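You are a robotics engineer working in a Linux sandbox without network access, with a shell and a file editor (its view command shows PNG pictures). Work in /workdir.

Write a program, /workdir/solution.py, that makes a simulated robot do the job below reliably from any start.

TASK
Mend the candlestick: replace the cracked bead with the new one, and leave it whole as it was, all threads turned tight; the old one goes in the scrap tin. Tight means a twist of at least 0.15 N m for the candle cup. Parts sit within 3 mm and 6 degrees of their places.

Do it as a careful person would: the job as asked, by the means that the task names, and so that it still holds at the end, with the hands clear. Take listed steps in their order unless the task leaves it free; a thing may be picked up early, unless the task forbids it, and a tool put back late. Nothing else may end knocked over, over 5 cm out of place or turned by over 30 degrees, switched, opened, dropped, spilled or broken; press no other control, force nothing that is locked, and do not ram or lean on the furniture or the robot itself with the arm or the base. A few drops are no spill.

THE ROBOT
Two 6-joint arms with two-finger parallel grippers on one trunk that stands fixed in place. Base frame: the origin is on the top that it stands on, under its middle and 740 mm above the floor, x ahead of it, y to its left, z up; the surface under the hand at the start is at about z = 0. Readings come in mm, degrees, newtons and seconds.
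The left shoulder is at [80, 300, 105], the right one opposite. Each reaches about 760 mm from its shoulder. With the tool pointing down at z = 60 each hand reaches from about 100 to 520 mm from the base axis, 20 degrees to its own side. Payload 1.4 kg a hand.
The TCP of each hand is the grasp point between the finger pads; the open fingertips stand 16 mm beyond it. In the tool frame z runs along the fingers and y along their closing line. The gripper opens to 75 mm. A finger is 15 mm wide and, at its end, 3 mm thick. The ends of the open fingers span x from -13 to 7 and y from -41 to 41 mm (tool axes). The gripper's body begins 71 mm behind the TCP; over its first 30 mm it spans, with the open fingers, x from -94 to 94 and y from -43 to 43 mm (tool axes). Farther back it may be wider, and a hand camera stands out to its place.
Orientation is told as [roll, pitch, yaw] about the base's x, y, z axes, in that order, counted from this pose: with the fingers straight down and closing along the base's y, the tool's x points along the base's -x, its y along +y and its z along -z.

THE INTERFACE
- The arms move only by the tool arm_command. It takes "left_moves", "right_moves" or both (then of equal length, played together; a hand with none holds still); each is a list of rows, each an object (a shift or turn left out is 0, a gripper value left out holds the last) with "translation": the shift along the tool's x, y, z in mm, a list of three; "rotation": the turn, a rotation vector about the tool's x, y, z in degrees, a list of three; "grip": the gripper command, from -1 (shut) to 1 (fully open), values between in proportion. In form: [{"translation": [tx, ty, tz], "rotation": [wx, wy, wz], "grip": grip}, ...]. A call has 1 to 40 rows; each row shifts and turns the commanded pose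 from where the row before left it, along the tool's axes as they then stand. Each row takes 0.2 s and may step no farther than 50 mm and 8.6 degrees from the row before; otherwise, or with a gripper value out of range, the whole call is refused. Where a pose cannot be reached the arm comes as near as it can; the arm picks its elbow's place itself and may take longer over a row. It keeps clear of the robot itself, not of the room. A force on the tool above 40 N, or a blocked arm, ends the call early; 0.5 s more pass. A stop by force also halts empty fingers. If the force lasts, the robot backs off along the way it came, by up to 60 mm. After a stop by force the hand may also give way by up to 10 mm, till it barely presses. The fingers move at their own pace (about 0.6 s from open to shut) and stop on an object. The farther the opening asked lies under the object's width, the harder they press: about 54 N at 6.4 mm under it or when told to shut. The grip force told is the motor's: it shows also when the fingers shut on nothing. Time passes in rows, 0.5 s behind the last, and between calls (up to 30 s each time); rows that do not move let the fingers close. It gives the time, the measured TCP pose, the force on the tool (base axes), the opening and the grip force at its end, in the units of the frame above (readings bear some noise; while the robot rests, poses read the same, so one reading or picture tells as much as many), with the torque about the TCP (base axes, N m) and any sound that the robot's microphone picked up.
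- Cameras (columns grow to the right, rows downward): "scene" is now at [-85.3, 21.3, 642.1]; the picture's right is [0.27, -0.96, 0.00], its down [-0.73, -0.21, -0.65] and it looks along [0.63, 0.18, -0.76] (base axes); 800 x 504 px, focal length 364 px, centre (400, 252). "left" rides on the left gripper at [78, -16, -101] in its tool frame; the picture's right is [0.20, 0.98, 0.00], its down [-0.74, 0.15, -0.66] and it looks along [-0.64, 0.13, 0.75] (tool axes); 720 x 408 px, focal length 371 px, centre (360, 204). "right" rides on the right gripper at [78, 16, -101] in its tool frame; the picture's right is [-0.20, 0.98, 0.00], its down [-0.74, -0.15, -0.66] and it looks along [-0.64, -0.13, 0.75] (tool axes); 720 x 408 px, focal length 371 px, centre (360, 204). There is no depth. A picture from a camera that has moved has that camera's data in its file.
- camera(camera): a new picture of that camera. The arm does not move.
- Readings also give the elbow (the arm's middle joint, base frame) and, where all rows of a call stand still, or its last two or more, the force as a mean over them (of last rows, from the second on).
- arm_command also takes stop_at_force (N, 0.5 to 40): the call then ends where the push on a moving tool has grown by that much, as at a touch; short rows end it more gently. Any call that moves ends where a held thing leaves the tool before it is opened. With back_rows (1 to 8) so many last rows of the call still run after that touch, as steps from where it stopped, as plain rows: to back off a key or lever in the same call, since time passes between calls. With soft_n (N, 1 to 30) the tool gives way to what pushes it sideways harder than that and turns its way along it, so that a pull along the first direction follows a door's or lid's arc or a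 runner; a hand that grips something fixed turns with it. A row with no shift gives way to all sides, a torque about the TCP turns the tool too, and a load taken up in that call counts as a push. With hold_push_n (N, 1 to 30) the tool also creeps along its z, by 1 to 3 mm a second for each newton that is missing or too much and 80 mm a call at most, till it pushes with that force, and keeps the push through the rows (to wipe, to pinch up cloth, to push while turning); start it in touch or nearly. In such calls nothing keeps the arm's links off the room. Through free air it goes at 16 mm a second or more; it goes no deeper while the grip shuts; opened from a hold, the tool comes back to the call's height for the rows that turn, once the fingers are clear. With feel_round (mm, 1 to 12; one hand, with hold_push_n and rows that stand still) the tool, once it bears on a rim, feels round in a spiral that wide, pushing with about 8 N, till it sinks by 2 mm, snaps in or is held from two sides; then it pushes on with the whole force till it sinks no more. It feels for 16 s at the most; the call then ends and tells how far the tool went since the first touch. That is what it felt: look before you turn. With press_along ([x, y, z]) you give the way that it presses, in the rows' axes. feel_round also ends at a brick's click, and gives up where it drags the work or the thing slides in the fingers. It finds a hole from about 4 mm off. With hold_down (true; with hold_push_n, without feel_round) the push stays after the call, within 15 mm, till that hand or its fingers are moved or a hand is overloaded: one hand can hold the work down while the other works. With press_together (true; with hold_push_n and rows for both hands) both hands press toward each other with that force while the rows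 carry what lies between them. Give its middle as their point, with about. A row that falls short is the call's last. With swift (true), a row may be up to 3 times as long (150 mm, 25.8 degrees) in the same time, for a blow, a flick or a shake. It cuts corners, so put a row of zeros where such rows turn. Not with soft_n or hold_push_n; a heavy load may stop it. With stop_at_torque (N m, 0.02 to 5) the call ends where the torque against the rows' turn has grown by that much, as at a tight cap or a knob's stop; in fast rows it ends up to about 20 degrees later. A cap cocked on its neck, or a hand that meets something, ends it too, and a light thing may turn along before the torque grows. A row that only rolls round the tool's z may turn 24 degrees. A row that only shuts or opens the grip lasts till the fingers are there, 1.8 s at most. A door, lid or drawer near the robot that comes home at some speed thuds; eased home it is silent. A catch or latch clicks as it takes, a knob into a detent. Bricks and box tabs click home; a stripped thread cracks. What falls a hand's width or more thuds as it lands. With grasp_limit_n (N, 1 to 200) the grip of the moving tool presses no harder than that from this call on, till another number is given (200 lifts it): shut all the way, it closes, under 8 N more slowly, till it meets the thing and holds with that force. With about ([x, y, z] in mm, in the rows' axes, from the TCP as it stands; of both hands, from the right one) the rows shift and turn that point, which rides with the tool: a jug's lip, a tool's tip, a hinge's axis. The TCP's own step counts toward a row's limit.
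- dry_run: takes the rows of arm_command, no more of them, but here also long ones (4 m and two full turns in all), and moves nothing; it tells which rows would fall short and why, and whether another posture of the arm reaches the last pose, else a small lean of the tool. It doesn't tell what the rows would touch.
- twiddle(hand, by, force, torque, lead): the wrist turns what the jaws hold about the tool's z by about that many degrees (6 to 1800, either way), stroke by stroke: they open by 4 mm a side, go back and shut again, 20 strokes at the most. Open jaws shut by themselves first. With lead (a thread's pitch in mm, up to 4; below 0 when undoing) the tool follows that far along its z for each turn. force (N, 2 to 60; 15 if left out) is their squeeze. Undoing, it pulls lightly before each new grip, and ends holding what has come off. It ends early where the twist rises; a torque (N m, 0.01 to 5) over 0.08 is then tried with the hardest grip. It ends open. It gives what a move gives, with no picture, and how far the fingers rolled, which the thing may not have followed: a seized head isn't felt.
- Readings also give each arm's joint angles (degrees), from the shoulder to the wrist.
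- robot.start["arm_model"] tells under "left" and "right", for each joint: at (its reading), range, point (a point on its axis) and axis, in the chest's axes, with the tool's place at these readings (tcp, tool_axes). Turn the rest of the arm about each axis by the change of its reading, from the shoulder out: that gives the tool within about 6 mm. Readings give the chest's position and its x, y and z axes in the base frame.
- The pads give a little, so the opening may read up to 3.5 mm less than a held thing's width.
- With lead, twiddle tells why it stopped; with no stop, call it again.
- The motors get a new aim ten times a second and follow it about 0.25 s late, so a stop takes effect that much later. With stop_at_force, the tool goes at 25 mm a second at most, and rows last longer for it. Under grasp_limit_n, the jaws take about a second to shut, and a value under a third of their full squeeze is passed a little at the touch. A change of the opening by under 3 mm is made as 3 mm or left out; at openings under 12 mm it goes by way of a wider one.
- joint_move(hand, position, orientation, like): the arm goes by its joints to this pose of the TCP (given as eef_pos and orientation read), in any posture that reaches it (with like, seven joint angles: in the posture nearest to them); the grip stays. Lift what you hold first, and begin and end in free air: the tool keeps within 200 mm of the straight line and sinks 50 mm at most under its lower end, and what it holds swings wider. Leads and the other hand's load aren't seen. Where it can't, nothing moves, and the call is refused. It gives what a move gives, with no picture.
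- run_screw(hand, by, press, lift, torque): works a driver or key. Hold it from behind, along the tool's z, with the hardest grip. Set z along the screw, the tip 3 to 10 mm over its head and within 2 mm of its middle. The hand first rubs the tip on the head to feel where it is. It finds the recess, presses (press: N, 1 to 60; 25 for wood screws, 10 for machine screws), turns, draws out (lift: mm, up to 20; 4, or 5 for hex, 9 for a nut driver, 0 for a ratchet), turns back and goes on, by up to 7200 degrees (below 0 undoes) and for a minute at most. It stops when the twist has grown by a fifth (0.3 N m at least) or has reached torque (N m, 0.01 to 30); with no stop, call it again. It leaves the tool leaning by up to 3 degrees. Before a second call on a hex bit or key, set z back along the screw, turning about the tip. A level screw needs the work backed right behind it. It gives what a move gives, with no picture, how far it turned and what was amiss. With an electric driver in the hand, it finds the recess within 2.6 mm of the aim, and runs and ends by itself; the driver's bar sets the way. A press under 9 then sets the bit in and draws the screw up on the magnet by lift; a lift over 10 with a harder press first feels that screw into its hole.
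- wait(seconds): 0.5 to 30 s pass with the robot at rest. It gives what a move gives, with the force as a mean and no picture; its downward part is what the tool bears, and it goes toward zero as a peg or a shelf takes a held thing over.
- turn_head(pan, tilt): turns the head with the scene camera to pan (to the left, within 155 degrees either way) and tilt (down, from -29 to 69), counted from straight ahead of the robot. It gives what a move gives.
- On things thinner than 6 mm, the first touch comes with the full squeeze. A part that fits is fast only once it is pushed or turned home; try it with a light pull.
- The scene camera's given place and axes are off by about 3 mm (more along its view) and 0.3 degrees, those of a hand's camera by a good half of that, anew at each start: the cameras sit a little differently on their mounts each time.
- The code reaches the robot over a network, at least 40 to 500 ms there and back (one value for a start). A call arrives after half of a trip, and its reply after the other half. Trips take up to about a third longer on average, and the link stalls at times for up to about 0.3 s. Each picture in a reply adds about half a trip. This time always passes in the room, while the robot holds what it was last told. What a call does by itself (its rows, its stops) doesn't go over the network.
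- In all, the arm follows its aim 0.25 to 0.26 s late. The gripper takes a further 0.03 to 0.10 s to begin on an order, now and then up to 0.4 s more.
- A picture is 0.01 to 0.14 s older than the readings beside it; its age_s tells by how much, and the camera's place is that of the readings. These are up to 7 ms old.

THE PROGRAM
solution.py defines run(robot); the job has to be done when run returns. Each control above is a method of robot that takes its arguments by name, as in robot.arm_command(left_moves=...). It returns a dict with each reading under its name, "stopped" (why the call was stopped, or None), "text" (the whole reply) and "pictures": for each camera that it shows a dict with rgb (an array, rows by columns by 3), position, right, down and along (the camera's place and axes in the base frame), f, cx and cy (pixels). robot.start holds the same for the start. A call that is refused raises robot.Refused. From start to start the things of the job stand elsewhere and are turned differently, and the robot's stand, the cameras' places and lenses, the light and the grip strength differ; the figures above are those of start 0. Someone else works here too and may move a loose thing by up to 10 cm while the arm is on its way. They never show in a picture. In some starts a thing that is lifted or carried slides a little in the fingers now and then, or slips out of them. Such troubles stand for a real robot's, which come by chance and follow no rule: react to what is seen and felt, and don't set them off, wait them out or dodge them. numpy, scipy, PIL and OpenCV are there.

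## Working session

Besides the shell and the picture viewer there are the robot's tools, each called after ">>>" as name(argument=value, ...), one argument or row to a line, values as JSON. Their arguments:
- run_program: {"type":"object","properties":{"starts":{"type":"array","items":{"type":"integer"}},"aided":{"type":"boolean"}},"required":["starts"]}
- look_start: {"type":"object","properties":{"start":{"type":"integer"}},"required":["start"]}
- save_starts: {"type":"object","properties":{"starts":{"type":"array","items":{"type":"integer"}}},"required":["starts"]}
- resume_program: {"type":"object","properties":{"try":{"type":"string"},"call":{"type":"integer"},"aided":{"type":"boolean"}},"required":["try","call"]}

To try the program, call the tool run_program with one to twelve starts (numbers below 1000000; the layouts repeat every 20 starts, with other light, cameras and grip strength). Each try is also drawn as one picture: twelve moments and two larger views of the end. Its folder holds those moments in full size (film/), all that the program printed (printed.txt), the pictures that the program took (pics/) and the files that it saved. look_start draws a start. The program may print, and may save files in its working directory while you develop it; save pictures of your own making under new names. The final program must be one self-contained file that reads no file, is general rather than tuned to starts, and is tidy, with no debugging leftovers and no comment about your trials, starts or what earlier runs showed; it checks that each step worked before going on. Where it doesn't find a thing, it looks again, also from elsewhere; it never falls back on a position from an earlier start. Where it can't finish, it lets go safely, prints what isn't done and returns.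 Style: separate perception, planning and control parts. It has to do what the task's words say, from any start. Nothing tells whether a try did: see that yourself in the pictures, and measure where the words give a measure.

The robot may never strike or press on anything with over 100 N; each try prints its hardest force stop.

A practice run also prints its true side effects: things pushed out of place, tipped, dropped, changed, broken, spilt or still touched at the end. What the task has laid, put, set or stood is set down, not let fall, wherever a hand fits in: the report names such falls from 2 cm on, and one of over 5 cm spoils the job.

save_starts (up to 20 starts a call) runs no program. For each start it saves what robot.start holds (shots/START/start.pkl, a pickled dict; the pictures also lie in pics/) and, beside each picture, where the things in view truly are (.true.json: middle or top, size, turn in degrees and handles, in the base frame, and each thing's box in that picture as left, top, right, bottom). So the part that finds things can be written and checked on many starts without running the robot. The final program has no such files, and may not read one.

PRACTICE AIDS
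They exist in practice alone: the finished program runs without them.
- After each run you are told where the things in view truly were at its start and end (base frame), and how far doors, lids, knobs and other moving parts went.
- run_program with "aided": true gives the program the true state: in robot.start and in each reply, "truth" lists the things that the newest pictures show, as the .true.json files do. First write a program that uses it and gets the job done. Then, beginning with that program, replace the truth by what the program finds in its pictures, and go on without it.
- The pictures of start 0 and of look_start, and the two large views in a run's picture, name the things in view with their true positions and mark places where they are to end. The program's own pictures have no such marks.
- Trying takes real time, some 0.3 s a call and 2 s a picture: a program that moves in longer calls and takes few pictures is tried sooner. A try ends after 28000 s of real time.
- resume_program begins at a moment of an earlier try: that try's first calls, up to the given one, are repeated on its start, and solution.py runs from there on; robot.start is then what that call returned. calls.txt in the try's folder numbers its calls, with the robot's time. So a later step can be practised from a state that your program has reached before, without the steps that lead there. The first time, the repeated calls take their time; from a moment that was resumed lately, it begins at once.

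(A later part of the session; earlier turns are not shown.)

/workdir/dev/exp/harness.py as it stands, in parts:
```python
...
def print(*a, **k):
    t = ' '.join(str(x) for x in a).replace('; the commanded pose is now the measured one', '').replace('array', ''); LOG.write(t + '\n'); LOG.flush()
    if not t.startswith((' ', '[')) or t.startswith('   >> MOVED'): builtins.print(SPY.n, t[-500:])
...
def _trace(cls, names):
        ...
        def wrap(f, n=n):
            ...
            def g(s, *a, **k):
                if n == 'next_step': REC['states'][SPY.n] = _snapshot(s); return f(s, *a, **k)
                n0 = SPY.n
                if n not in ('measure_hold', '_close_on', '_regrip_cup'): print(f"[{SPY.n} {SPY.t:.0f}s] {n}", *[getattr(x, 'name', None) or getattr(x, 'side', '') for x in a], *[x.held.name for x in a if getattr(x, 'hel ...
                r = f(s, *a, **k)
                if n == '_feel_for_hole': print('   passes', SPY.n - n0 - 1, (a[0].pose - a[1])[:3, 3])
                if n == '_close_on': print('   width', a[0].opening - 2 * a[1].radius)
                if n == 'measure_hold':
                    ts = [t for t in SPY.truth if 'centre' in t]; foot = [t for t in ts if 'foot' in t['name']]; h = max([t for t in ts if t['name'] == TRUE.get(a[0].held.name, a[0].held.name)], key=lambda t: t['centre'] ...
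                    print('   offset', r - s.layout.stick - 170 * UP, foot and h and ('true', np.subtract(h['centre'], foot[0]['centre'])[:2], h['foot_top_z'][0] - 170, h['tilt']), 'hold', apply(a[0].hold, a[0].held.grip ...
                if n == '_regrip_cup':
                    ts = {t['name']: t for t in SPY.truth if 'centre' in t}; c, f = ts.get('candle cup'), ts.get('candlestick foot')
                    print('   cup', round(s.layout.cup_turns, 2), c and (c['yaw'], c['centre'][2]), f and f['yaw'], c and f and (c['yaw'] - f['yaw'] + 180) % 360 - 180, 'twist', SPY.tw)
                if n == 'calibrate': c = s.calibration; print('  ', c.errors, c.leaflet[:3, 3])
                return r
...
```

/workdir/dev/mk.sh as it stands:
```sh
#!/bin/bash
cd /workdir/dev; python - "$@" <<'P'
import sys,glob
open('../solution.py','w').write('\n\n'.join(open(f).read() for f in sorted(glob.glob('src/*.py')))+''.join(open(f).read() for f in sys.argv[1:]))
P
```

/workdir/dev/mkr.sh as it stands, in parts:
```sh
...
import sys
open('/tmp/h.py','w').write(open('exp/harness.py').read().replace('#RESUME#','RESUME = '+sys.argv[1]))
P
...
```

```bash
cd /workdir/dev; python - <<'P'
s=open('exp/harness.py').read()
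s=s.replace("""c, f = ts.get('candle cup'), ts.get('candlestick foot')
                    print('   cup', round(s.layout.cup_turns, 2), c and (c['yaw'], c['centre'][2]), f and f['yaw'], c and f and (c['yaw'] - f['yaw'] + 180) % 360 - 180, 'twist', SPY.tw)""",
"""c, ft = ts.get('candle cup'), ts.get('candlestick foot')
                    print('   cup', round(s.layout.cup_turns, 2), c and (c['yaw'], c['centre'][2]), ft and ft['yaw'], c and ft and (c['yaw'] - ft['yaw'] + 180) % 360 - 180, 'twist', SPY.tw)""")
open('exp/harness.py','w').write(s)
P
./mk.sh exp/harness.py; cat src/60_arm.py src/70_scout.py
```

```text
# ======================================================================================
# Control, part 1: one arm, moved along true poses in spite of its friction and softness.
# ======================================================================================


class Trouble(Exception):
    """A step did not go as planned."""


class Arm:
    """Turns true tool poses into rows, and keeps what the robot last reported of this arm."""

    FRICTION = np.array([0.22, 0.33, 0.45, 0.42, 0.3, 0.3])    # degrees that a moving motor trails
    BACKLASH = np.array([0.12, 0, 0, 0, 0, 0])                 # degrees that a link trails its motor
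    SOFTNESS = 1 / np.radians([80, 80, 80, 10, 10, 10])        # degrees for each N m
    FULL_OPENING = 75.0

    def __init__(self, robot, side):
        self.robot, self.side, self.model = robot, side, Kinematics(side, robot.start)
        self.reply = robot.start
        self.friction = self.FRICTION + self.BACKLASH
        self.held, self.hold = None, None         # the part in the jaws, and its pose in the tool's frame
        self.way_out = None                       # while the hand is among things: a pose straight out of them
        self._start_afresh()

    @property
    def motors(self):
        return self.model.solve(read_tool_pose(self.reply, self.side)) - self._backlash()

    @property
    def pose(self):
        return self.model.true_pose(self.motors)

    @property
    def goal_pose(self):
        return self.model.true_pose(self.goal)

    @property
    def opening(self):
        return self.reply[self.side + "_grip_width"]

    @property
    def twist(self):
        return self.reply[self.side + "_wrist_torque"][2]

    def snapshot(self):
        """The motors' angles and a picture taken at them."""
        picture = self.robot.camera(camera=self.side)["pictures"][self.side]
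        return self.model.motors_at(picture) - self._backlash(), picture

    def look(self):
        motors, picture = self.snapshot()
        return View(picture, self.model.true_pose(motors) @ self.model.mount)

    def follow(self, poses, press=0.0, opening=None, **options):
        """One row for each pose; press (N, one value or one a pose) bears down on what is touched."""
        if min(self.model.slack(pose) for pose in poses) < 0:
            raise Trouble(f"a place is out of the {self.side} arm's reach")
        commands = []
        for pose, force in zip(poses, np.broadcast_to(press, len(poses))):
            motors = self.model.motors_for(pose)
            self.lead = np.clip(self.lead + 3 * (motors - self.goal), -self.friction, self.friction)
            self.goal = motors
            commands.append(motors + self.lead + force * self._give(motors))
        self._send(commands, opening, **options)

    def move(self, poses, opening=None):
        """A move through free air, whose miss teaches friction and the drift of the aim."""
        self.follow(poses, opening=opening)
        trail = np.clip(self.goal - self.motors, -0.3, 0.3) * np.trunc(self.lead / self.friction)
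        self.friction = np.clip(self.friction + 0.05 * trail, 0.6 * self.FRICTION, 2.5 * self.FRICTION)
        wanted, reached = self.model.chain(self.goal)[0], self.model.chain(self.motors)[0]
        turn = from_rotvec(0.3 * to_rotvec(reached[:3, :3] @ wanted[:3, :3].T))
        self.aim = make_pose(self.aim[:3, 3] + 0.3 * (reached - wanted)[:3, 3], turn @ self.aim[:3, :3])

    def line(self, pose, step=10.0):
        self.move(blend(self.goal_pose, pose, step, 4.0))

    def push(self, pose, step, press=0.0):
        """A straight move in touch with something."""
        self.follow(blend(self.goal_pose, pose, step, 4.0), press)

    def turn_against(self, poses, press, torque):
        """Follows the poses until the twist against the turn has grown by this much; tells if it has."""
        try:
            self.follow(poses, press, stop_at_torque=torque)
        except Trouble as trouble:
            if "torque" not in str(trouble):
                raise
            return True
        return False

    def settle(self, tolerance, tries=4):
        """Creeps on to the goal, each joint led by as much as it was just seen to trail."""
        for _ in range(tries):
            if np.linalg.norm((self.pose - self.goal_pose)[:3, 3]) < tolerance:
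                return
            miss, trail = self.goal - self.motors, self.model.solve(self.aim) - self.motors
            onward = np.sign(miss) * np.maximum(trail * np.sign(miss), 0.7 * self.friction)
            lead = np.where(np.abs(miss) < 0.08, trail, onward)
            self.lead = np.clip(lead, -self.friction, self.friction)
            self._send([self.goal + lead])

    def hardest_press(self):
        """The force beyond which the arm would be aimed so far past its pose that it counts as blocked."""
        here, aimed = (self.model.chain(self.goal + force * self._give(self.goal))[0] for force in (0, 1))
        step = inverse(here) @ aimed
        return min(125 / np.linalg.norm(step[:3, 3]), 23.5 / np.linalg.norm(to_rotvec(step[:3, :3])))

    def set_jaws(self, opening, squeeze=None):
        limit = {} if squeeze is None else {"grasp_limit_n": squeeze}
        self._call([{"grip": self._grip_value(opening)}], **limit)

    def grips(self, part):
        """Whether the closed jaws stand as wide as this part."""
        return -6 < self.opening - 2 * part.radius < 3

    def _start_afresh(self):
        self.lead = np.zeros(6)
        self.aim, self.goal = read_tool_pose(self.reply, self.side), self.motors

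    def _backlash(self):
        return self.BACKLASH * self.lead / self.friction

    def _grip_value(self, opening):
        return float(np.clip(2 * opening / self.FULL_OPENING - 1, -1, 1))

    def _give(self, motors):
        """By how much the joints must be aimed past a pose to press down with 1 N there."""
        pose, axes, points = self.model.chain(motors)
        return -np.cross(axes, pose[:3, 3] - points)[:, 2] / 1000 * (self.SOFTNESS + self.model.SAG)

    def _send(self, commands, opening=None, **options):
        """Rows are rounded as the robot rounds them, so that the aim kept here stays true."""
        rows = []
        for command in commands:
            for pose in blend(self.aim, self.model.chain(command)[0], 45.0, 8.0):
                step = inverse(self.aim) @ pose
                shift, turn = step[:3, 3].round(1), to_rotvec(step[:3, :3]).round(2)
                self.aim = self.aim @ make_pose(shift, from_rotvec(turn))
                rows.append({"translation": shift.tolist(), "rotation": turn.tolist()})
        if opening is not None:
            rows[0]["grip"] = self._grip_value(opening)
        for first in range(0, len(rows), 40):
            self._call(rows[first:first + 40], **options)

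    def _call(self, rows, **options):
        self.reply = self.robot.arm_command(**{self.side + "_moves": rows}, **options)
        miss = np.linalg.norm(self.reply[self.side + "_eef_pos"] - self.aim[:3, 3])
        if self.reply["stopped"] or ("out of reach" in self.reply["text"] and miss > 12):
            self._start_afresh()
            raise Trouble(self.reply["stopped"] or f"the {self.side} arm fell short")
# ======================================================================================
# Control, part 2: moving the cameras about, to keep the layout up to date.
# ======================================================================================


class Scout:
    """Calibrates the arms, takes them from place to place and looks for things."""

    GOOD_FIT, FAIR_FIT, FAINT_FIT = 0.23, 0.18, 0.11

    def __init__(self, robot):
        self.robot = robot
        self.left, self.right = self.arms = [Arm(robot, side) for side in ("left", "right")]
        self.calibration = None
        self.layout = Layout(None, Tabletop(), list(AS_FOUND), {})
        self.plan = {arm: Planner(arm, other, self.layout) for arm, other in (self.arms, self.arms[::-1])}

    def calibrate(self):
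        """Both hands photograph the leaflet from many poses, high above everything on the table."""
        for arm in self.arms:
            arm.line(make_pose(arm.pose[:3, 3] + (-50, 25 * arm.model.sign, 60), leaning(0, 22)), 25)
            arm.move(self.plan[arm].swing(arm.goal_pose, self.plan[arm].high_pose(35)), arm.FULL_OPENING)
        self.robot.turn_head(pan=5, tilt=50)
        for attempt in range(3):
            self.calibration = Calibration({arm.side: arm.model for arm in self.arms}, self._scene_picture())
            for arm in self.arms:
                planner = self.plan[arm]
                for pose in planner.calibration_poses(np.random.default_rng(attempt)):
                    arm.move(planner.swing(arm.goal_pose, pose))
                    self.calibration.add(arm.side, *arm.snapshot())
                arm.move(planner.swing(arm.goal_pose, planner.high_pose(35)))
            self.calibration.locate_cameras()
            if self.calibration.locate_leaflet():
                self.calibration.refine()
                if min(self.calibration.refine().values()) >= 6:
                    self.layout.leaflet = self.calibration.leaflet
                    return
        raise Trouble("the arms could not be calibrated on the leaflet")

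    def survey(self):
        """Finds the candlestick, the tin and the new bead, and takes the table's height from the foot."""
        self._search_stick()
        self.locate_tin()
        self._search_new_bead()
        self.layout.pad = at_height(self.layout.loose[NEW_BEAD][:3, 3], 0)
        self.locate_stick(depth=16)
        self.calibration.lower_world(self.layout.stick[2])
        self.layout.stick[2] = 0
        self.layout.tabletop.add(self._scene_view())

    def go(self, arm, pose, opening=None):
        legs = self.plan[arm].route(pose, max(arm.opening, opening or 0))
        if legs is None:
            raise Trouble(f"the {arm.side} hand has no clear way")
        for leg in legs:
            arm.move(leg, opening)

    def rest(self, arm):
        pose = self.plan[arm].high_pose(35)
        if np.abs(pose - arm.goal_pose).max() > 20:
            self.go(arm, pose)

    def edges(self, view, target=None):
        """The edges in a view, but for those that the arms cover: all of them, or those before a target."""
        spheres = np.vstack([piece for arm in self.arms for piece in arm_spheres(arm, arm.pose, arm.opening)])
        if target is not None:
            spheres = spheres[(spheres[:, :2] - target[:2]) @ unit(target[:2] - view.origin[:2]) < 10]
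        return Edges(view, covered_by(view, spheres))

    def locate_stick(self, arm=None, depth=5):
        """Measures where the candlestick stands, if possible by this hand; gives the views."""
        profile = self.layout.profile
        for _ in range(3):
            edges = self._look_at(at_height(self.layout.stick, 85), 290, (20, 10, 32, 0), ["stack"], arm)
            pose, score = fit_outline(profile, make_pose(at_height(self.layout.stick, 0)), edges, (15, 15, depth))
            if score > self.GOOD_FIT:
                self.layout.stick = pose[:3, 3]
                return edges
            self._search_stick()
        raise Trouble("the candlestick was not found")

    def confirm_stick(self, arm, depth=0):
        """The candlestick's place by one look from where the hand is, and the edges in that view."""
        layout, edges = self.layout, self.edges(arm.look(), self.layout.stick)
        pose, score = sight(layout.profile, make_pose(layout.stick), edges, (12, depth, 6))
        if score < self.GOOD_FIT:
            raise Trouble("the candlestick is not where it was")
        return pose[:3, 3], edges

    def confirm_top(self, arm):
        """Corrects the candlestick's place, and makes sure that its topmost part is on it."""
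        layout = self.layout
        layout.stick, edges = self.confirm_stick(arm)
        if not sits_on_rod(layout.threaded[-1], layout.seat(len(layout.threaded) - 1), [edges]):
            raise Trouble(f"the {layout.threaded[-1].name} is not on the rod")

    def locate_part(self, part):
        """Measures where a loose part stands: where two lines of sight cross, or one meets its level."""
        pose = self.layout.loose[part]
        edges = self._look_at(part.middle(pose), 260, (32, 44, 22, 56), [part])
        fits = [sight(part.profile, pose, one, (16, 8, 12)) for one in edges]
        if min(score for _, score in fits) < self.GOOD_FIT:
            del self.layout.loose[part]
            raise Trouble(f"the {part.name} is not where it was")
        eyes, middles = np.array([one.view.origin for one in edges]), np.array([part.middle(fit) for fit, _ in fits])
        if len(edges) == 2:
            middle = crossing(eyes, middles - eyes)
        else:
            middle = edges[0].view.on_level(edges[0].view.project(middles[0]), part.middle(pose)[2])
        self.layout.loose[part] = shifted(pose, middle - part.middle(pose))

    def confirm_part(self, arm, part):
        """Corrects a loose part's place, across the line of sight, by a look from where the hand is."""
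        pose = self.layout.loose.pop(part)
        pose, score = sight(part.profile, pose, self.edges(arm.look(), pose[:3, 3]), (10, 0, 9))
        if score < self.GOOD_FIT:
            raise Trouble(f"the {part.name} is not where it was")
        self.layout.loose[part] = pose

    def locate_rod(self, arm, watcher):
        """Corrects the candlestick's place by the cameras of both hands, which are level with its tip."""
        layout = self.layout
        edges = [self.edges(camera.look(), layout.stick) for camera in (arm, watcher)]
        stick, score = find_rod(layout.profile, layout.stick, edges)
        if score < self.FAIR_FIT:
            raise Trouble("the candlestick is not where it was")
        layout.stick = stick
        return edges[1].view

    def measure_hold(self, arm, view):
        """Corrects the held part's place between the pads by a view from the side; gives that place."""
        pose, score = fit_outline(arm.held.profile, arm.pose @ arm.hold, [Edges(view, finger_mask(view))],
                                  (13, 0, 9), trust=0.5)
        if score < self.FAINT_FIT:
            raise Trouble(f"the {arm.held.name} is not seen in the jaws")
        arm.hold = inverse(arm.pose) @ pose
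        return pose[:3, 3]

    def find_part(self, part):
        if part is NEW_BEAD:
            self._search_new_bead()
            self.locate_part(part)
        else:
            for view in self._overviews(self.left):
                pass
            raise Trouble(f"the {part.name} was not found")

    def locate_tin(self):
        for view in self._overviews(self.right):
            place = find_tin(self.edges(view), self.layout.leaflet)
            if place is not None:
                self.layout.tin = place
                return
        raise Trouble("the scrap tin was not found")

    def _search_stick(self):
        for view in self._overviews(self.left):
            pose, score = search_outline(self.layout.profile, [self.edges(view)], WORK_AREA, 45)
            if score > self.GOOD_FIT:
                self.layout.stick = pose[:3, 3]
                return
        raise Trouble("the candlestick was not found")

    def _search_new_bead(self):
        layout = self.layout
        for view in self._overviews(self.left):
            old = view.on_level(view.project(layout.stick + 50 * UP), 20)
            for place in find_green_beads(view, layout.leaflet):
                if min(apart(place, old), apart(place, layout.tin) - 30) > 30:
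                    layout.loose[NEW_BEAD] = make_pose(at_height(place, 6))
                    return
        raise Trouble("the new bead was not found")

    def _look_at(self, target, distance, dips, without, preferred=None):
        """Views of the target from two sides, by whichever free hand has room for them; else the head's view."""
        options = {arm: self.plan[arm].look_poses(target, distance, dips, without)
                   for arm in self.arms if not arm.held}
        arm = max(options, key=lambda option: (len(options[option]), option is preferred))
        edges = []
        for pose in options[arm]:
            self.go(arm, pose, arm.FULL_OPENING)
            edges.append(self.edges(arm.look(), target))
        return edges or [self.edges(self._scene_view())]

    def _overviews(self, arm):
        """Wide views of the table: from the head, and from a hand for as long as more are wanted."""
        yield self._scene_view()
        for pose in self.plan[arm].overview_poses():
            self.go(arm, pose)
            yield arm.look()
            yield self._scene_view()

    def _scene_picture(self):
        return self.robot.camera(camera="scene")["pictures"]["scene"]

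    def _scene_view(self):
        view = self.calibration.scene_view(self._scene_picture())
        self.layout.tabletop.add(view)
        return view
```

```bash
cd /workdir/dev; cat src/30_outlines.py src/40_things.py src/50_planning.py
```

```text
# ======================================================================================
# Perception, part 2: fitting the outline of a turned shape to the edges in pictures.
# ======================================================================================


def outline(profile, eye, spacing=1.5):
    """The edges that an eye sees of a turned shape: points and directions, in the shape's frame."""
    profile = profile[np.r_[True, np.linalg.norm(np.diff(profile, axis=0), axis=1) > 1e-6]]
    steps = np.diff(profile, axis=0)
    normals = unit(steps)[:, ::-1] * (1, -1)
    distance, bearing = np.hypot(eye[0], eye[1]), np.arctan2(eye[1], eye[0])
    # A band between two corners faces the eye where  across * cos(angle from the eye) > rise.
    across = normals[:, 0] * distance
    rise = normals[:, 0] * profile[:-1, 0] + normals[:, 1] * (profile[:-1, 1] - eye[2])
    rows = []                                     # radius, height, angle, and the edge's direction
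    for n, (radius, height) in enumerate(profile):
        angles = np.linspace(-np.pi, np.pi, int(2 * np.pi * radius / spacing), endpoint=False)
        bands = slice(max(n - 1, 0), n + 1)
        facing = across[bands, None] * np.cos(angles) > rise[bands, None]
        sharp = len(facing) == 1 or normals[n - 1] @ normals[n] < 0.72
        rows += [(radius, height, angle, 0, 1, 0) for angle in angles[facing.any(0) & (sharp | ~facing.all(0))]]
    for n in np.flatnonzero(np.abs(rise) < across):
        count = max(1, round(np.linalg.norm(steps[n]) / spacing))
        rows += [(*(profile[n] + steps[n] * (k + 0.5) / count), side * np.arccos(rise[n] / across[n]),
                  steps[n, 0], 0, steps[n, 1]) for k in range(count) for side in (-1, 1)]
    radius, height, angle, outward, around, upward = np.array(rows).T
    c, s = np.cos(angle + bearing), np.sin(angle + bearing)
    points = np.c_[radius * c, radius * s, height]
    directions = unit(np.c_[outward * c - around * s, outward * s + around * c, upward])
    way = points[:, None] + unit(eye - points)[:, None] * np.geomspace(1.5, 120, 36)[:, None]
    reach = np.interp(way[..., 2], profile[:, 1] + 1e-6 * np.arange(len(profile)), profile[:, 0], 0, 0)
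    seen = np.all(np.hypot(way[..., 0], way[..., 1]) > reach - 0.4, axis=1)
    return points[seen], directions[seen]


class Edges:
    """The colour edges of one view, at several sharpnesses."""

    def __init__(self, view, hidden=None):
        self.view = view
        self.hidden = np.zeros(view.rgb.shape[:2], bool) if hidden is None else hidden
        self.tensors = {}

    def _tensor(self, blur):
        """For each pixel xx, xy and yy of the colour's slope, scaled to about 1 on the crest of an edge."""
        if blur not in self.tensors:
            colour = cv2.GaussianBlur(self.view.rgb.astype(np.float32), (0, 0), blur)
            grey = colour.mean(axis=2, keepdims=True)
            x, y = (cv2.Sobel(colour - 0.6 * grey, cv2.CV_32F, n, 1 - n, ksize=1) * np.hypot(blur, 1.0)
                    / (grey + 0.25 * grey.mean()) for n in (1, 0))
            tensor = np.dstack([(x * x).sum(2), (x * y).sum(2), (y * y).sum(2)])
            strength = tensor[..., 0] + tensor[..., 2]
            strength = (strength + cv2.dilate(strength, np.ones((2 * round(blur) + 1,) * 2))) / 2
            tensor /= (strength + 0.05 * np.sqrt(strength) + 0.03 ** 2)[..., None]
            tensor[self.hidden] = 0
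            self.tensors[blur] = tensor
        return self.tensors[blur]

    def sees(self, points):
        pixels = np.float32(self.view.project(points))[None]
        return cv2.remap(np.uint8(~self.hidden), pixels, None, cv2.INTER_NEAREST)[0] > 0

    def support(self, points, directions, shifts, blur):
        """For each shift of the edge points, how well each lies on an edge that runs its way."""
        along = unit(np.einsum("nij,nj->ni", pixel_slopes(self.view, points), directions)).astype(np.float32)
        local = (np.float32(apply(inverse(self.view.pose), points).T)
                 + np.float32(shifts @ self.view.pose[:3, :3])[..., None])
        flat = self.view.focal * local[:, :2] / np.maximum(local[:, 2:], 1)
        columns, rows = (np.float32(flat[:, n] + self.view.centre[n]) for n in (0, 1))
        xx, xy, yy = np.moveaxis(cv2.remap(self._tensor(blur), columns, rows, cv2.INTER_LINEAR), 2, 0)
        lengthwise = xx * along[:, 0] ** 2 + 2 * xy * along[:, 0] * along[:, 1] + yy * along[:, 1] ** 2
        return xx + yy - 2 * lengthwise


def outline_support(profile, pose, edges, shifts, blur_mm):
    """Mean support of what the views see of a shape's outline, for each shift along its own axes."""
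    total, count, turn = np.zeros(len(shifts)), 0, pose[:3, :3].T
    for view_edges in edges:
        eye = apply(inverse(pose), view_edges.view.origin)
        points, directions = outline(profile, eye, max(1.2, blur_mm))
        pixels = blur_mm * view_edges.view.focal / np.linalg.norm(eye)
        blur = 0.8 * 1.6 ** np.clip(round(np.log(pixels / 0.8) / np.log(1.6)), 0, 4)
        total += view_edges.support(apply(pose, points), directions @ turn, shifts @ turn, blur).sum(axis=1)
        count += len(points) * max(view_edges.sees(apply(pose, points)).mean(), 0.3)
    return total / count


def fit_outline(profile, pose, edges, reach, finest=0.2, trust=0.0):
    """The pose of a shape that fits the views best, and how well (0 to 1).

    It is sought within reach (mm along the pose's x, y, z). A fit that lies more than a few
    millimetres from the given pose has to be better by the share trust.
    """
    spans = np.array(reach, float)
    step, best = max(0.5, 2 * finest), np.zeros(3)
    while np.prod(2 * (spans // step) + 1) > 4000:
        step *= 1.15
    ranges = [np.arange(-(span // step), span // step + 1) * step for span in spans]
    while True:
        offsets = np.array(list(itertools.product(*ranges)))
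        scores = outline_support(profile, pose, edges, offsets, 0.7 * step)
        nearness = np.exp(-np.sum((best + offsets) ** 2, axis=1) / 50)
        winner = np.argmax(scores * (1 + trust * nearness))
        pose, best = pose @ make_pose(offsets[winner]), best + offsets[winner]
        if step <= finest:
            return pose, scores[winner]
        step /= 2
        ranges = [[k * step for k in range(-3, 4) if abs(at + k * step) <= span] for at, span in zip(best, spans)]


def sight(profile, pose, edges, reach):
    """Like fit_outline in one view: reach is across it, along it and up."""
    away = -apply(inverse(pose), edges.view.origin)
    spin = make_pose(np.zeros(3), rot(2, heading_of(away) - 90))
    fitted, score = fit_outline(profile, pose @ spin, [edges], reach)
    return fitted @ inverse(spin), score
# ======================================================================================
# Perception, part 3: finding things on the table.
# ======================================================================================

LEAFLET_HALF_SIZE = np.array([235.0, 170.0])
WORK_AREA = [np.array([x, y, 0.0]) for x in range(110, 480, 90) for y in range(-160, 320, 90)]


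def covered_by(view, spheres):
    """Mask of the pixels that these spheres (rows of x, y, z, radius) cover."""
    mask = np.zeros(view.rgb.shape[:2], np.uint8)
    depths = apply(inverse(view.pose), spheres[:, :3])[:, 2]
    for pixel, depth, radius in zip(view.project(spheres[:, :3]), depths, spheres[:, 3]):
        if depth > radius + 45:
            cv2.circle(mask, tuple(int(n) for n in pixel), int(1.2 * view.focal * radius / depth), 1, -1)
    return mask > 0


def finger_mask(view):
    """Mask of what is as dark as the fingers, with its edges."""
    level = cv2.GaussianBlur(view.rgb.max(axis=2), (0, 0), 0.8)
    dark = np.uint8(level < 0.3 * np.percentile(level, 80))
    return cv2.dilate(cv2.morphologyEx(dark, cv2.MORPH_OPEN, np.ones((5, 5))), np.ones((7, 7))) > 0


def search_outline(profile, edges, places, reach):
    """The best fit of an upright shape within reach (mm) of any of these places."""
    fits = [fit_outline(profile, make_pose(place), edges, (reach, reach, 0), finest=1.5) for place in places]
    return max(fits, key=lambda fit: fit[1])


def find_rod(profile, stick, edges):
    """The candlestick's place where the sights of two level views to its upper end cross."""
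    eyes = np.array([one.view.origin for one in edges]) * (1, 1, 0)
    for reach in (15, 4):
        fits = [sight(upper_end(profile), make_pose(stick), one, (reach, 0, 2.5)) for one in edges]
        places = np.array([pose[:3, 3] for pose, _ in fits]) * (1, 1, 0)
        stick = at_height(crossing(eyes, places - eyes), stick[2])
    return stick, min(score for _, score in fits)


def bare_rod_support(edges, seat, length):
    """How well the view shows both edges of the bare rod, over this length above a place on it."""
    sideways = ahead(heading_of(seat - edges.view.origin) + 90)
    axis = seat + np.arange(2, length - 1.5, 0.5)[:, None] * UP
    shifts = np.arange(-2, 2.1, 0.25)[:, None] * sideways
    supports = [edges.support(axis + side * ROD_RADIUS * sideways, np.tile(UP, (len(axis), 1)), shifts, 0.8)
                for side in (-0.95, 0.95)]
    return np.mean(supports, axis=2).min(axis=0).max()


def sits_on_rod(part, seat, edges):
    """Whether the views show this part at this place, rather than bare rod (which the cup's flutes mimic)."""
    _, support = fit_outline(part.profile, make_pose(seat), edges, (1, 1, 3), finest=0.5)
    if part is not CUP:
        support -= np.mean([bare_rod_support(one, seat, part.height) for one in edges])
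    return support > 0.15


def colour_mask(view, colour):
    red, green, blue = np.moveaxis(cv2.GaussianBlur(view.rgb, (0, 0), 1).astype(np.float32), 2, 0)
    mask = red > 2.2 * green + 8 if colour == "red" else green > 1.15 * np.maximum(red, blue) + 6
    return cv2.morphologyEx(mask.astype(np.uint8), cv2.MORPH_CLOSE, np.ones((5, 5), np.uint8))


def shows_tin(edges, place):
    """Whether the red of the tin reaches all round this place, as far as that can be seen."""
    rows, columns = np.nonzero(colour_mask(edges.view, "red"))
    pixels = np.c_[columns, rows]
    pixels = pixels[np.linalg.norm((edges.view.on_level(pixels, 15) - place)[:, :2], axis=1) < 95]
    ring = np.array([at_height(place + 32 * ahead(angle), z) for angle in range(0, 360, 15) for z in (4, 28)])
    seen = edges.view.project(ring[edges.sees(ring)])
    if len(pixels) < 1000 or len(seen) < 10:
        return False
    hull = cv2.convexHull(np.float32(pixels))
    return np.mean([cv2.pointPolygonTest(hull, pixel, False) > 0 for pixel in seen]) > 0.9


def coloured_blobs(view, colour, height, leaflet):
    """Places and areas (square mm) of the red or green patches, taken to lie at this height."""
    blobs = []
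    for contour in cv2.findContours(colour_mask(view, colour), cv2.RETR_EXTERNAL, cv2.CHAIN_APPROX_SIMPLE)[0]:
        pixels = cv2.convexHull(contour)[:, 0]
        moments = cv2.moments(np.float32(view.on_level(pixels, height)[:, :2]))
        if moments["m00"] > 100 and view.shows(pixels).all():
            place = np.array([moments["m10"], moments["m01"], 0]) / moments["m00"] + height * UP
            if np.linalg.norm(place) < 800 and not behind_leaflet(view.origin, place, leaflet):
                blobs.append((at_height(place, 0), moments["m00"]))
    return sorted(blobs, key=lambda blob: -blob[1])


def behind_leaflet(eye, point, leaflet):
    first, last = apply(inverse(leaflet), [eye, point])
    if not first[2] < 0 < last[2]:
        return False
    return np.all(np.abs(first + (last - first) * first[2] / (first[2] - last[2]))[:2] < LEAFLET_HALF_SIZE)


def find_tin(edges, leaflet):
    """The place of the tin, if the view shows all of it."""
    for place, area in coloured_blobs(edges.view, "red", 15, leaflet):
        round_it = np.array([place + 70 * ahead(angle) for angle in range(0, 360, 20)])
        if 7500 < area < 16000 and edges.sees(round_it).all():
            return place
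    return None


def find_green_beads(view, leaflet, height=20):
    return [place for place, area in coloured_blobs(view, "green", height, leaflet) if 850 < area < 4000]


class Tabletop:
    """Where the bare wood of the table has been seen."""

    CELL, CORNER, CELLS = 5.0, np.array([-100.0, -700.0]), (160, 280)

    def __init__(self):
        self.bare = np.zeros(self.CELLS, bool)
        self.points = np.dstack([*(np.indices(self.CELLS) * self.CELL + self.CORNER[:, None, None]),
                                 np.zeros(self.CELLS)])

    def add(self, view):
        pixels = np.float32(view.project(self.points))
        colour = np.log(cv2.remap(cv2.GaussianBlur(view.rgb, (0, 0), 1.5), pixels, None, cv2.INTER_LINEAR) + 4.0)
        warmth, greenness = colour[..., 0] - colour[..., 2], colour[..., 1] - colour[..., ::2].mean(axis=2)
        middle = view.shows(pixels) & (np.linalg.norm(self.points - (200, 0, 0), axis=2) < 200)
        usual = np.median(warmth[middle])
        self.bare |= (view.shows(pixels) & (np.abs(warmth - usual - 0.1) < 0.32)
                      & (np.abs(greenness - np.median(greenness[middle])) < 0.1))

    def is_bare(self, place, radius):
        near = np.linalg.norm(self.points[..., :2] - place[:2], axis=2) < radius
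        return self.bare[near].sum() > 0.96 * np.pi * (radius / self.CELL) ** 2
# ======================================================================================
# Planning: what stands where, and poses and routes that keep clear of it.
# ======================================================================================

GRASP_DEPTH = 9.0                                 # from the TCP toward the fingertips to a part's axis
FINGER_SPHERES = np.array([                       # tool x, distance from the pad, tool z, radius
    (-1, 1, 11, 5), (-10, 2, 2, 6), (1, 2, -1, 6), (-21, 4, -14, 9), (-3, 4, -16, 9), (-33, 8, -34, 12),
    (-16, 9, -33, 12), (0, 9, -33, 12), (-4, 17, -53, 15), (-30, 15, -54, 14), (-56, 10, -56, 11),
    (-80, 6, -59, 10)], float)
HAND_SPHERES = np.array([(x, y, -83, 14) for x in (-82, -44, -5) for y in (-34, -11, 11, 34)]
                        + [(-44, 0, -112, 36), (-44, 0, -160, 42), (20, 0, -104, 20), (50, 0, -106, 20)], float)
CAMERA_SPHERES = np.array([(86, -28, -110, 19), (86, -8, -110, 19)], float)
OFF_ROD, OFF_TABLE = (55, 12), (50, 35)           # how far back and up the hand waits before a grasp
ROBOT_POSTS = [(0, 0, 50, 650), (60, 300, 60, 110), (60, -300, 60, 110)]


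@dataclass
class Layout:
    """What the robot knows of the table. Places and poses are those of the middles of undersides."""

    leaflet: np.ndarray
    tabletop: Tabletop
    threaded: list
    loose: dict
    stick: np.ndarray = None
    tin: np.ndarray = None
    pad: np.ndarray = None
    cup_turns: float = 0.0                        # by which the cup has been unscrewed

    @property
    def cup_rise(self):
        return np.clip(self.cup_turns, 0, THREAD_TURNS) * THREAD_PITCH

    @property
    def profile(self):
        return stack_profile(self.threaded, self.cup_rise)

    def seat(self, count):
        """The place of the part that has so many others under it on the rod."""
        return self.stick + (stack_height(MENDED[:count]) + self.cup_rise * (MENDED[count] is CUP)) * UP

    def cup_grip(self, heading):
        """The pose in which the jaws hold the cup by its lip."""
        return make_pose(self.stick + (stack_height(MENDED) - 3.5 + self.cup_rise) * UP, leaning(heading, 45))

    def posts(self, without=()):
        """The obstacles as upright cylinders: rows of x, y, radius and top."""
        posts = list(ROBOT_POSTS)
        if self.stick is not None:
            tiers = [(47, 7), (36, 14), (25, 20)]
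            if "stack" not in without:
                tiers += [(14, stack_height([])), (ROD_RADIUS, ROD_TOP)]
                tiers += [(part.radius, stack_height(self.threaded[:n + 1])) for n, part in enumerate(self.threaded)]
            posts += [(*self.stick[:2], *tier) for tier in tiers]
        if self.tin is not None and "tin" not in without:
            posts.append((*self.tin[:2], 72, 28))
        if self.pad is not None and "pad" not in without:
            posts.append((*self.pad[:2], 64, 8))
        if "table" not in without:
            posts.append((0, 0, 2000, 0))
        for part, pose in self.loose.items():
            if part not in without:
                upright, (x, y, z) = abs(pose[2, 2]) > 0.9, part.middle(pose)
                posts.append((x, y, part.radius, z + part.height / 2) if upright
                             else (x, y, np.hypot(part.radius, part.height / 2), z + part.radius))
        return np.array(posts, float)

    def gaps(self, points, without=()):
        """How far each point is from the nearest obstacle."""
        posts = self.posts(without)
        aside = np.linalg.norm(points[:, None, :2] - posts[:, :2], axis=2) - posts[:, 2]
        return np.hypot(np.maximum(aside, 0), np.maximum(points[:, None, 2] - posts[:, 3], 0)).min(axis=1)


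def arm_spheres(arm, pose, opening):
    """The hand with what it holds, the forearm and the upper arm, each as rows of x, y, z and radius."""
    pieces = [HAND_SPHERES, CAMERA_SPHERES * (1, arm.model.sign, 1, 1)]
    pieces += [(FINGER_SPHERES + (0, opening / 2, 0, 0)) * (1, side, 1, 1) for side in (-1, 1)]
    if arm.held:
        radius, height = arm.held.radius - 6, arm.held.height
        rims = [ahead(angle) * radius + z * UP for angle in range(0, 360, 45) for z in (6, height / 2, height - 6)]
        pieces.append(np.c_[apply(arm.hold, rims), np.full(len(rims), 6)])
    hand = np.vstack(pieces)
    hand[:, :3] = apply(pose, hand[:, :3])
    shoulder, elbow, hinge = arm.model.chain(arm.model.motors_for(pose))[2][1:4]
    return (hand, np.c_[np.linspace(elbow, hinge, 6), np.full(6, 42)],
            np.c_[np.linspace(shoulder, elbow, 12), np.full(12, 37)])


def sphere_gaps(spheres, others):
    """How far each of the spheres is from the nearest of the others."""
    return (cdist(spheres[:, :3], others[:, :3]) - others[:, 3]).min(axis=1) - spheres[:, 3]


def upright_grip(part, lean=None):
    """The pose of a part in the tool's frame, when it is taken as planned."""
    axes = leaning(0, part.lean if lean is None else lean)
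    return inverse(make_pose(part.grip_height * UP - GRASP_DEPTH * axes[:, 2], axes))


def jaw_opening(part):
    return min(2 * part.radius + 22, 75)


def carrying(hold, place, heading):
    """The tool pose that puts a part, held in this way, upright at this place."""
    return make_pose(place, rot(2, heading)) @ inverse(hold)


def foot_press(stick, heading, out=24, height=19):
    """The pose in which the shut fingers, one above the other, bear on the dome of the foot."""
    axes = leaning(heading, 50) @ rot(2, 90)
    return make_pose(stick - out * ahead(heading) + height * UP - 16 * axes[:, 2], axes)


def backed_off(pose, back, up):
    return shifted(pose, up * UP - back * ahead(heading_of(pose[:3, 2])))


class Planner:
    """Chooses poses and routes for one arm."""

    MARGIN, OTHER_ARM_MARGIN = 15.0, 25.0

    def __init__(self, arm, other, layout):
        self.arm, self.other, self.layout = arm, other, layout
        self.model = arm.model

    def bearing(self, place):
        return heading_of(place - self.model.base)

    def gaps(self, poses, opening, without=(), other_poses=()):
        """For each pose, the least gap (mm) between the arm and anything else."""
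        arms = [arm_spheres(self.arm, pose, opening) for pose in poses]
        spheres = np.vstack([piece for hand, forearm, _ in arms for piece in (hand, forearm)])
        local = apply(inverse(self.layout.leaflet), spheres[:, :3])
        outside = np.c_[np.abs(local[:, :2]) - LEAFLET_HALF_SIZE, -local[:, 2]]
        others = np.vstack([piece for pose in [self.other.pose, *other_poses]
                            for piece in arm_spheres(self.other, pose, self.other.opening)])
        gaps = np.min([self.layout.gaps(spheres[:, :3], without) - spheres[:, 3],
                       np.linalg.norm(np.maximum(outside, 0), axis=1) - spheres[:, 3],
                       sphere_gaps(spheres, others) - self.OTHER_ARM_MARGIN], axis=0)
        to_itself = [sphere_gaps(hand, upper_arm).min() for hand, _, upper_arm in arms]
        return np.minimum(gaps.reshape(len(poses), -1).min(axis=1), to_itself)

    def room(self, poses, opening, without=(), other_poses=()):
        """The least gap at any of these poses; -inf where one of them is out of reach."""
        if min(self.model.slack(pose) for pose in poses) < 2:
            return -np.inf
        return self.gaps(poses, opening, without, other_poses).min()

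    def best_heading(self, place, poses_for, opening, without=(), offsets=range(-75, 76, 15), usual=0):
        """The heading, near the arm's own bearing, for which the given poses have the most room."""
        def merit(heading):
            room = self.room(poses_for(heading), opening, without)
            return min(room, 25) - 0.1 * abs(heading - bearing - usual) if room > 8 else -np.inf
        bearing = self.bearing(place)
        merits = {bearing + offset: merit(bearing + offset) for offset in offsets}
        best = max(merits, key=merits.get)
        return best if np.isfinite(merits[best]) else None

    def route(self, goal, opening):
        """Legs, each a list of poses, on the shortest clear way from where the hand is to the goal."""
        ends = [self.arm.goal_pose, goal]
        end_gaps = self.gaps(ends, opening)

        def clear(poses):
            away = cdist([pose[:3, 3] for pose in poses], [end[:3, 3] for end in ends])
            need = np.minimum((end_gaps - 1.5 + 0.15 * away).min(axis=1), self.MARGIN)
            return np.all(self.gaps(poses, opening) >= need)

        for count in (0, 30, 120):
            stops = ends + [pose for pose in self._stops(ends, count) if self.model.slack(pose) > 3 and clear([pose])]
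            angles = np.array([self.model.motors_for(pose) for pose in stops])
            costs, legs = cdist(angles, angles) + 15, {}
            for _ in range(300):
                before = dijkstra(costs, indices=0, return_predecessors=True)[1]
                if before[1] < 0:
                    break
                path = [1]
                while path[0] != 0:
                    path.insert(0, before[path[0]])
                for a, b in itertools.pairwise(path):
                    if (a, b) not in legs:
                        legs[a, b] = self.swing(stops[a], stops[b])
                        if not clear(legs[a, b]):
                            costs[a, b] = costs[b, a] = np.inf
                            break
                else:
                    return [legs[pair] for pair in itertools.pairwise(path)]
        return None

    def _stops(self, ends, count):
        """Poses by which a route may go: back from and above its ends, scattered ones, and some near the ends."""
        if count == 0:
            return []
        stops = [backed_off(end, back, up) @ make_pose(np.zeros(3), rot(1, -up / 10)) for end in ends
                 for back in (0, 45, 100) for up in (0, 45, 100, 170) if back or up]
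        chance, bearings = np.random.default_rng(count), [self.bearing(end[:3, 3]) for end in ends]
        for _ in range(count):
            bearing = chance.uniform(min(bearings) - 30, max(bearings) + 30)
            place = at_height(self.model.base + chance.uniform(200, 400) * ahead(bearing), chance.uniform(90, 330))
            stops.append(make_pose(place, leaning(bearing + chance.uniform(-40, 40), chance.uniform(25, 65))))
        for end in ends * (count // 2 - 15):
            stops.append(self.model.true_pose(self.model.motors_for(end) + chance.normal(0, chance.uniform(5, 25), 6)))
        return stops

    def swing(self, first, last):
        """Poses on the way that the joints take evenly, eased at both ends."""
        a, b = self.model.motors_for(first), self.model.motors_for(last)
        count = len(blend(first, last, 20, 4.5)) + 1
        shares = (1 - np.cos(np.pi * np.arange(1, count + 1) / count)) / 2
        return [self.model.true_pose(a + (b - a) * share) for share in shares]

    def look_pose(self, target, distance, headings, dips, without, other_poses=()):
        """The first pose with room in which the camera sees the target between the open fingers."""
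        eye = self.model.mount[:3, 3]
        sighted = eye + distance * unit(Calibration.OPEN_FINGERTIPS.mean(axis=0) - eye)
        for heading, dip in itertools.product(headings, dips):
            axes = leaning(heading, 57 - dip)
            pose = make_pose(target - axes @ sighted, axes)
            line = np.linspace(apply(pose, eye), target, 20)[:-4]
            if (self.layout.gaps(line, [*without, "table"]).min() > 15
                    and self.room([pose], 75, other_poses=other_poses) > 16):
                return pose
        return None

    def look_poses(self, target, distance, dips, without):
        """Poses for two looks at the target, one from each side; the nearer comes first."""
        offsets = np.array([28, 42, 56, 70, 85, 18])
        poses = [self.look_pose(target, distance, self.bearing(target) + side * offsets, dips, without)
                 for side in (-1, 1)]
        if all(pose is None for pose in poses):
            poses = [self.look_pose(target, distance, [self.bearing(target)], dips, without)]
        return sorted((pose for pose in poses if pose is not None),
                      key=lambda pose: np.linalg.norm(pose[:3, 3] - self.arm.pose[:3, 3]))

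    def watch_pose(self, other_poses):
        """A pose in which the camera sees the rod's tip from the side, while the other hand works there."""
        target, working = self.layout.stick + 150 * UP, other_poses[0][:3, 2]
        headings = self.bearing(target) + np.arange(-60, 61, 10)
        along = {heading: ahead(heading) @ ahead(heading_of(working)) for heading in headings}
        headings = sorted((h for h in headings if -0.88 < along[h] < 0.35), key=lambda h: abs(along[h] + 0.3))
        poses = (self.look_pose(target, distance, headings, (12, 24, 2), ["stack"], other_poses)
                 for distance in (240, 280))
        return next((pose for pose in poses if pose is not None), None)

    def stroke(self):
        """The first and last heading of the widest turn of the cup that the hand has room for."""
        headings = self.bearing(self.layout.stick) + np.arange(-50, 51, 10)
        labels, count = ndimage.label([self.room([self.layout.cup_grip(h)], 55, ["stack"]) > 10 for h in headings])
        widest = headings[labels == np.bincount(labels)[1:].argmax() + 1] if count else []
        return (widest[0], widest[-1]) if len(widest) > 2 else None

    def overview_poses(self):
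        """Poses from which the camera sees much of the table, from above."""
        poses = [self.high_pose(bearing, 280, 22) for bearing in (5, 40, -30, -60)]
        return [pose for pose in poses if self.room([pose], 75) > 15]

    def calibration_poses(self, chance):
        """Varied poses, from the arm's own side to the middle, that face the back of the table."""
        for y in np.linspace(330, 20, 10):
            while True:
                place = np.array([chance.uniform(220, 350), y * self.model.sign, chance.uniform(255, 320)])
                heading = heading_of(LEAFLET_ABOUT - place) + chance.uniform(-25, 25)
                pose = make_pose(place, leaning(heading, chance.uniform(25, 48)) @ rot(2, chance.uniform(-25, 25)))
                if self.model.slack(pose) > 4:
                    yield pose
                    break

    def high_pose(self, bearing, reach=230, lean=42):
        heading = bearing * self.model.sign
        return make_pose(at_height(self.model.base + reach * ahead(heading), 260), leaning(heading, lean))

    def parking_spot(self, part):
        """A bare place for a part, near the candlestick, that leaves room for all that is to come."""
        layout = self.layout
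        spots = [at_height(self.model.base + reach * ahead(bearing * self.model.sign), 0)
                 for reach in range(240, 500, 15) for bearing in range(-85, 95, 3)]
        spots.sort(key=lambda spot: apart(spot, layout.stick) + 0.5 * apart(spot, self.model.base))
        for (spacing, room, lanes), spot in itertools.product([(50, 15, 1), (28, 10, 1), (24, 9, 0.75)], spots):
            if (layout.gaps(spot[None], ["table"])[0] > part.radius + spacing and self._leaves_room(spot, part, lanes)
                    and layout.tabletop.is_bare(spot, part.radius + spacing)):
                pose = carrying(upright_grip(part), spot, self.bearing(spot))
                if self.room([pose, backed_off(pose, *OFF_TABLE)], jaw_opening(part), ["table"]) > room:
                    return spot
        return None

    def _leaves_room(self, spot, part, share):
        """Whether a part there stays out of the lanes to the things that are wanted before it."""
        layout, bases = self.layout, (self.model.base, self.other.model.base)
        lanes = [(layout.stick, base, 100, 220) for base in bases] + [(layout.tin, min(bases, key=lambda b: b[1]), 110, 160)]
        lanes += [(pose[:3, 3], self.model.base, other.radius + 42, 180) for other, pose in layout.loose.items()
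                  if other not in MENDED or part not in MENDED or MENDED.index(other) < MENDED.index(part)]
        for place, base, width, length in lanes:
            way = unit(at_height(base - place, 0))
            if apart(spot, place + way * np.clip((spot - place) @ way, 0, length)) < share * width + part.radius:
                return False
        return True
```

>>> run_program(
  starts=[2,5,12,3],
  aided=true,
)

```text
start 2: the program ran to its end; ended at 767 s after 338 calls; force stops 0; side effects: none; picture: runs/034_start2/film.png
truly, at the start (base frame, mm): candlestick foot middle [193.0, 152.0, 85.0], turned -61.0 degrees; new bead middle [256.0, 341.0, 22.0], turned -85.0 degrees; silver collar middle [193.0, 152.0, 70.0], turned -61.0 degrees; silver baluster middle [193.0, 152.0, 96.0], turned -61.0 degrees; silver collar middle [193.0, 152.0, 122.0], turned -61.0 degrees; drip pan middle [193.0, 152.0, 155.0], turned -61.0 degrees; candle cup middle [193.0, 152.0, 180.0], turned -61.0 degrees; cracked bead middle [193.0, 152.0, 50.0], turned -61.0 degrees; stick tin top [332.0, -65.0, 4.0], turned -66.0 degrees; black bead pad middle [256.0, 341.0, 4.0], turned -85.0 degrees; candlestick leaflet middle [553.0, 174.0, 133.0], turned -98.0 degrees; scrap tin middle [332.0, -65.0, 14.0], turned -66.0 degrees
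truly, at the end (base frame, mm): candlestick foot middle [192.0, 152.0, 85.0], turned -60.0 degrees; new bead middle [192.0, 152.0, 50.0], turned 154.0 degrees; silver collar middle [192.0, 151.0, 70.0], turned 44.0 degrees; silver baluster middle [378.0, 264.0, 20.0], turned -46.0 degrees; silver collar middle [423.0, 572.0, 6.0], turned 0.0 degrees; jasper bead middle [266.0, 583.0, 10.0], turned 33.0 degrees; drip pan middle [446.0, 481.0, 7.0], turned 2.0 degrees; candle cup middle [386.0, 175.0, 19.0], turned -32.0 degrees; cracked bead middle [321.0, -71.0, 18.0], turned -93.0 degrees; stick tin top [332.0, -65.0, 4.0], turned -66.0 degrees; black bead pad middle [256.0, 341.0, 4.0], turned -85.0 degrees; scrap tin middle [332.0, -65.0, 14.0], turned -66.0 degrees; candlestick leaflet middle [553.0, 174.0, 133.0], turned -98.0 degrees
310 Trouble: the left arm fell short.
337 Trouble: the left arm fell short.
338 es, opening=opening)
    ~~~~~~~~~~~^^^^^^^^^^^^^^^^^^^^^^^^
  File "solution.py", line 1178, in follow
    self._send(commands, opening, **options)
    ~~~~~~~~~~^^^^^^^^^^^^^^^^^^^^^^^^^^^^^^
  File "solution.py", line 1258, in _send
    self._call(rows[first:first + 40], **options)
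    ~~~~~~~~~~^^^^^^^^^^^^^^^^^^^^^^^^^^^^^^^^^^^
  File "solution.py", line 1265, in _call
    raise Trouble(self.reply["stopped"] or f"the {self.side} arm fell short")
<run_path>.Trouble: the left arm fell short

338 END 338 766.7 73 cpu 53

start 5: the program ran to its end; ended at 1715 s after 670 calls; force stops 0; side effects: none; picture: runs/034_start5/film.png
truly, at the start (base frame, mm): candlestick foot middle [313.0, 192.0, 85.0], turned -106.0 degrees; new bead middle [313.0, 305.0, 22.0], turned -107.0 degrees; silver collar middle [313.0, 192.0, 70.0], turned -106.0 degrees; silver baluster middle [313.0, 192.0, 96.0], turned -106.0 degrees; silver collar middle [313.0, 192.0, 122.0], turned -106.0 degrees; drip pan middle [313.0, 192.0, 155.0], turned -106.0 degrees; candle cup middle [313.0, 192.0, 180.0], turned -106.0 degrees; cracked bead middle [313.0, 192.0, 50.0], turned -106.0 degrees; stick tin top [259.0, -103.0, 4.0], turned -100.0 degrees; black bead pad middle [313.0, 305.0, 4.0], turned -107.0 degrees; candlestick leaflet middle [540.0, 163.0, 133.0], turned -82.0 degrees; scrap tin middle [259.0, -103.0, 14.0], turned -100.0 degrees
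truly, at the end (base frame, mm): candlestick foot middle [315.0, 195.0, 85.0], turned -1.0 degrees; new bead middle [315.0, 195.0, 50.0], turned -13.0 degrees; silver collar middle [315.0, 196.0, 70.0], turned 31.0 degrees; silver baluster middle [315.0, 196.0, 96.0], turned -5.0 degrees; silver collar middle [315.0, 196.0, 122.0], turned 24.0 degrees; jasper bead middle [314.0, 196.0, 138.0], turned -2.0 degrees; drip pan middle [315.0, 196.0, 155.0], turned 10.0 degrees; candle cup middle [315.0, 195.0, 180.0], turned -46.0 degrees; cracked bead middle [262.0, -103.0, 20.0], turned -132.0 degrees; stick tin top [259.0, -103.0, 4.0], turned -100.0 degrees; black bead pad middle [313.0, 305.0, 4.0], turned -107.0 degrees; scrap tin middle [259.0, -103.0, 14.0], turned -100.0 degrees; candlestick leaflet middle [540.0, 163.0, 133.0], turned -82.0 degrees
577 Trouble: the candle cup does not get tight.
606 Trouble: the candle cup does not get tight.
633 Trouble: the candle cup does not get tight.
660 Trouble: the candle cup does not get tight.
670 END 670 1713.8 118 cpu 89

start 12: the program ran to its end; ended at 1325 s after 610 calls; force stops 0; side effects: none; picture: runs/034_start12/film.png
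truly, at the start (base frame, mm): candlestick foot middle [235.0, 59.0, 85.0], turned -77.0 degrees; new bead middle [205.0, 332.0, 22.0], turned -91.0 degrees; silver collar middle [235.0, 59.0, 70.0], turned -77.0 degrees; silver baluster middle [235.0, 59.0, 96.0], turned -77.0 degrees; silver collar middle [235.0, 59.0, 122.0], turned -77.0 degrees; drip pan middle [235.0, 59.0, 155.0], turned -77.0 degrees; candle cup middle [235.0, 59.0, 180.0], turned -77.0 degrees; cracked bead middle [235.0, 59.0, 50.0], turned -77.0 degrees; stick tin top [223.0, -110.0, 4.0], turned -93.0 degrees; black bead pad middle [205.0, 332.0, 4.0], turned -91.0 degrees; candlestick leaflet middle [495.0, 72.0, 133.0], turned -94.0 degrees; scrap tin middle [223.0, -110.0, 14.0], turned -93.0 degrees
truly, at the end (base frame, mm): candlestick foot middle [247.0, 76.0, 85.0], turned -49.0 degrees; new bead middle [246.0, 76.0, 50.0], turned 166.0 degrees; silver collar middle [247.0, 76.0, 70.0], turned -67.0 degrees; silver baluster middle [247.0, 76.0, 96.0], turned -47.0 degrees; silver collar middle [247.0, 76.0, 122.0], turned -36.0 degrees; jasper bead middle [247.0, 76.0, 138.0], turned -21.0 degrees; drip pan middle [247.0, 76.0, 155.0], turned -23.0 degrees; candle cup middle [247.0, 76.0, 180.0], turned -92.0 degrees; cracked bead middle [210.0, -115.0, 18.0], turned -120.0 degrees; stick tin top [223.0, -110.0, 4.0], turned -93.0 degrees; black bead pad middle [205.0, 332.0, 4.0], turned -91.0 degrees; scrap tin middle [223.0, -110.0, 14.0], turned -93.0 degrees
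610 END 610 1325.0 112 cpu 79

start 3: the program ran to its end; ended at 571 s after 223 calls; force stops 0; side effects: none; picture: runs/034_start3/film.png
truly, at the start (base frame, mm): candlestick foot middle [127.0, 107.0, 85.0], turned -104.0 degrees; silver collar middle [127.0, 107.0, 70.0], turned -104.0 degrees; silver baluster middle [127.0, 107.0, 96.0], turned -104.0 degrees; silver collar middle [127.0, 107.0, 122.0], turned -104.0 degrees; drip pan middle [127.0, 107.0, 155.0], turned -104.0 degrees; candle cup middle [127.0, 107.0, 180.0], turned -104.0 degrees; cracked bead middle [127.0, 107.0, 50.0], turned -104.0 degrees; stick tin top [204.0, -48.0, 4.0], turned -117.0 degrees; candlestick leaflet middle [470.0, 174.0, 133.0], turned -104.0 degrees; black bead pad middle [199.0, 367.0, 4.0], turned -92.0 degrees; scrap tin middle [204.0, -48.0, 14.0], turned -117.0 degrees
truly, at the end (base frame, mm): candlestick foot middle [126.0, 109.0, 85.0], turned -104.0 degrees; new bead middle [199.0, 367.0, 22.0], turned -92.0 degrees; silver collar middle [241.0, 591.0, 6.0], turned -2.0 degrees; silver baluster middle [368.0, 360.0, 20.0], turned -50.0 degrees; silver collar middle [441.0, 563.0, 6.0], turned -27.0 degrees; jasper bead middle [356.0, 551.0, 10.0], turned -5.0 degrees; drip pan middle [410.0, 468.0, 7.0], turned -20.0 degrees; candle cup middle [288.0, 92.0, 19.0], turned -81.0 degrees; cracked bead middle [126.0, 109.0, 50.0], turned -104.0 degrees; scrap tin middle [204.0, -48.0, 14.0], turned -117.0 degrees; black bead pad middle [199.0, 367.0, 4.0], turned -92.0 degrees; candlestick leaflet middle [470.0, 174.0, 133.0], turned -104.0 degrees
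212 Trouble: the hands have no room at the cracked bead.
215 Trouble: the hands have no room at the cracked bead.
218 Trouble: the hands have no room at the cracked bead.
221 Trouble: the hands have no room at the cracked bead.
223 END 223 570.1 43 cpu 47
```

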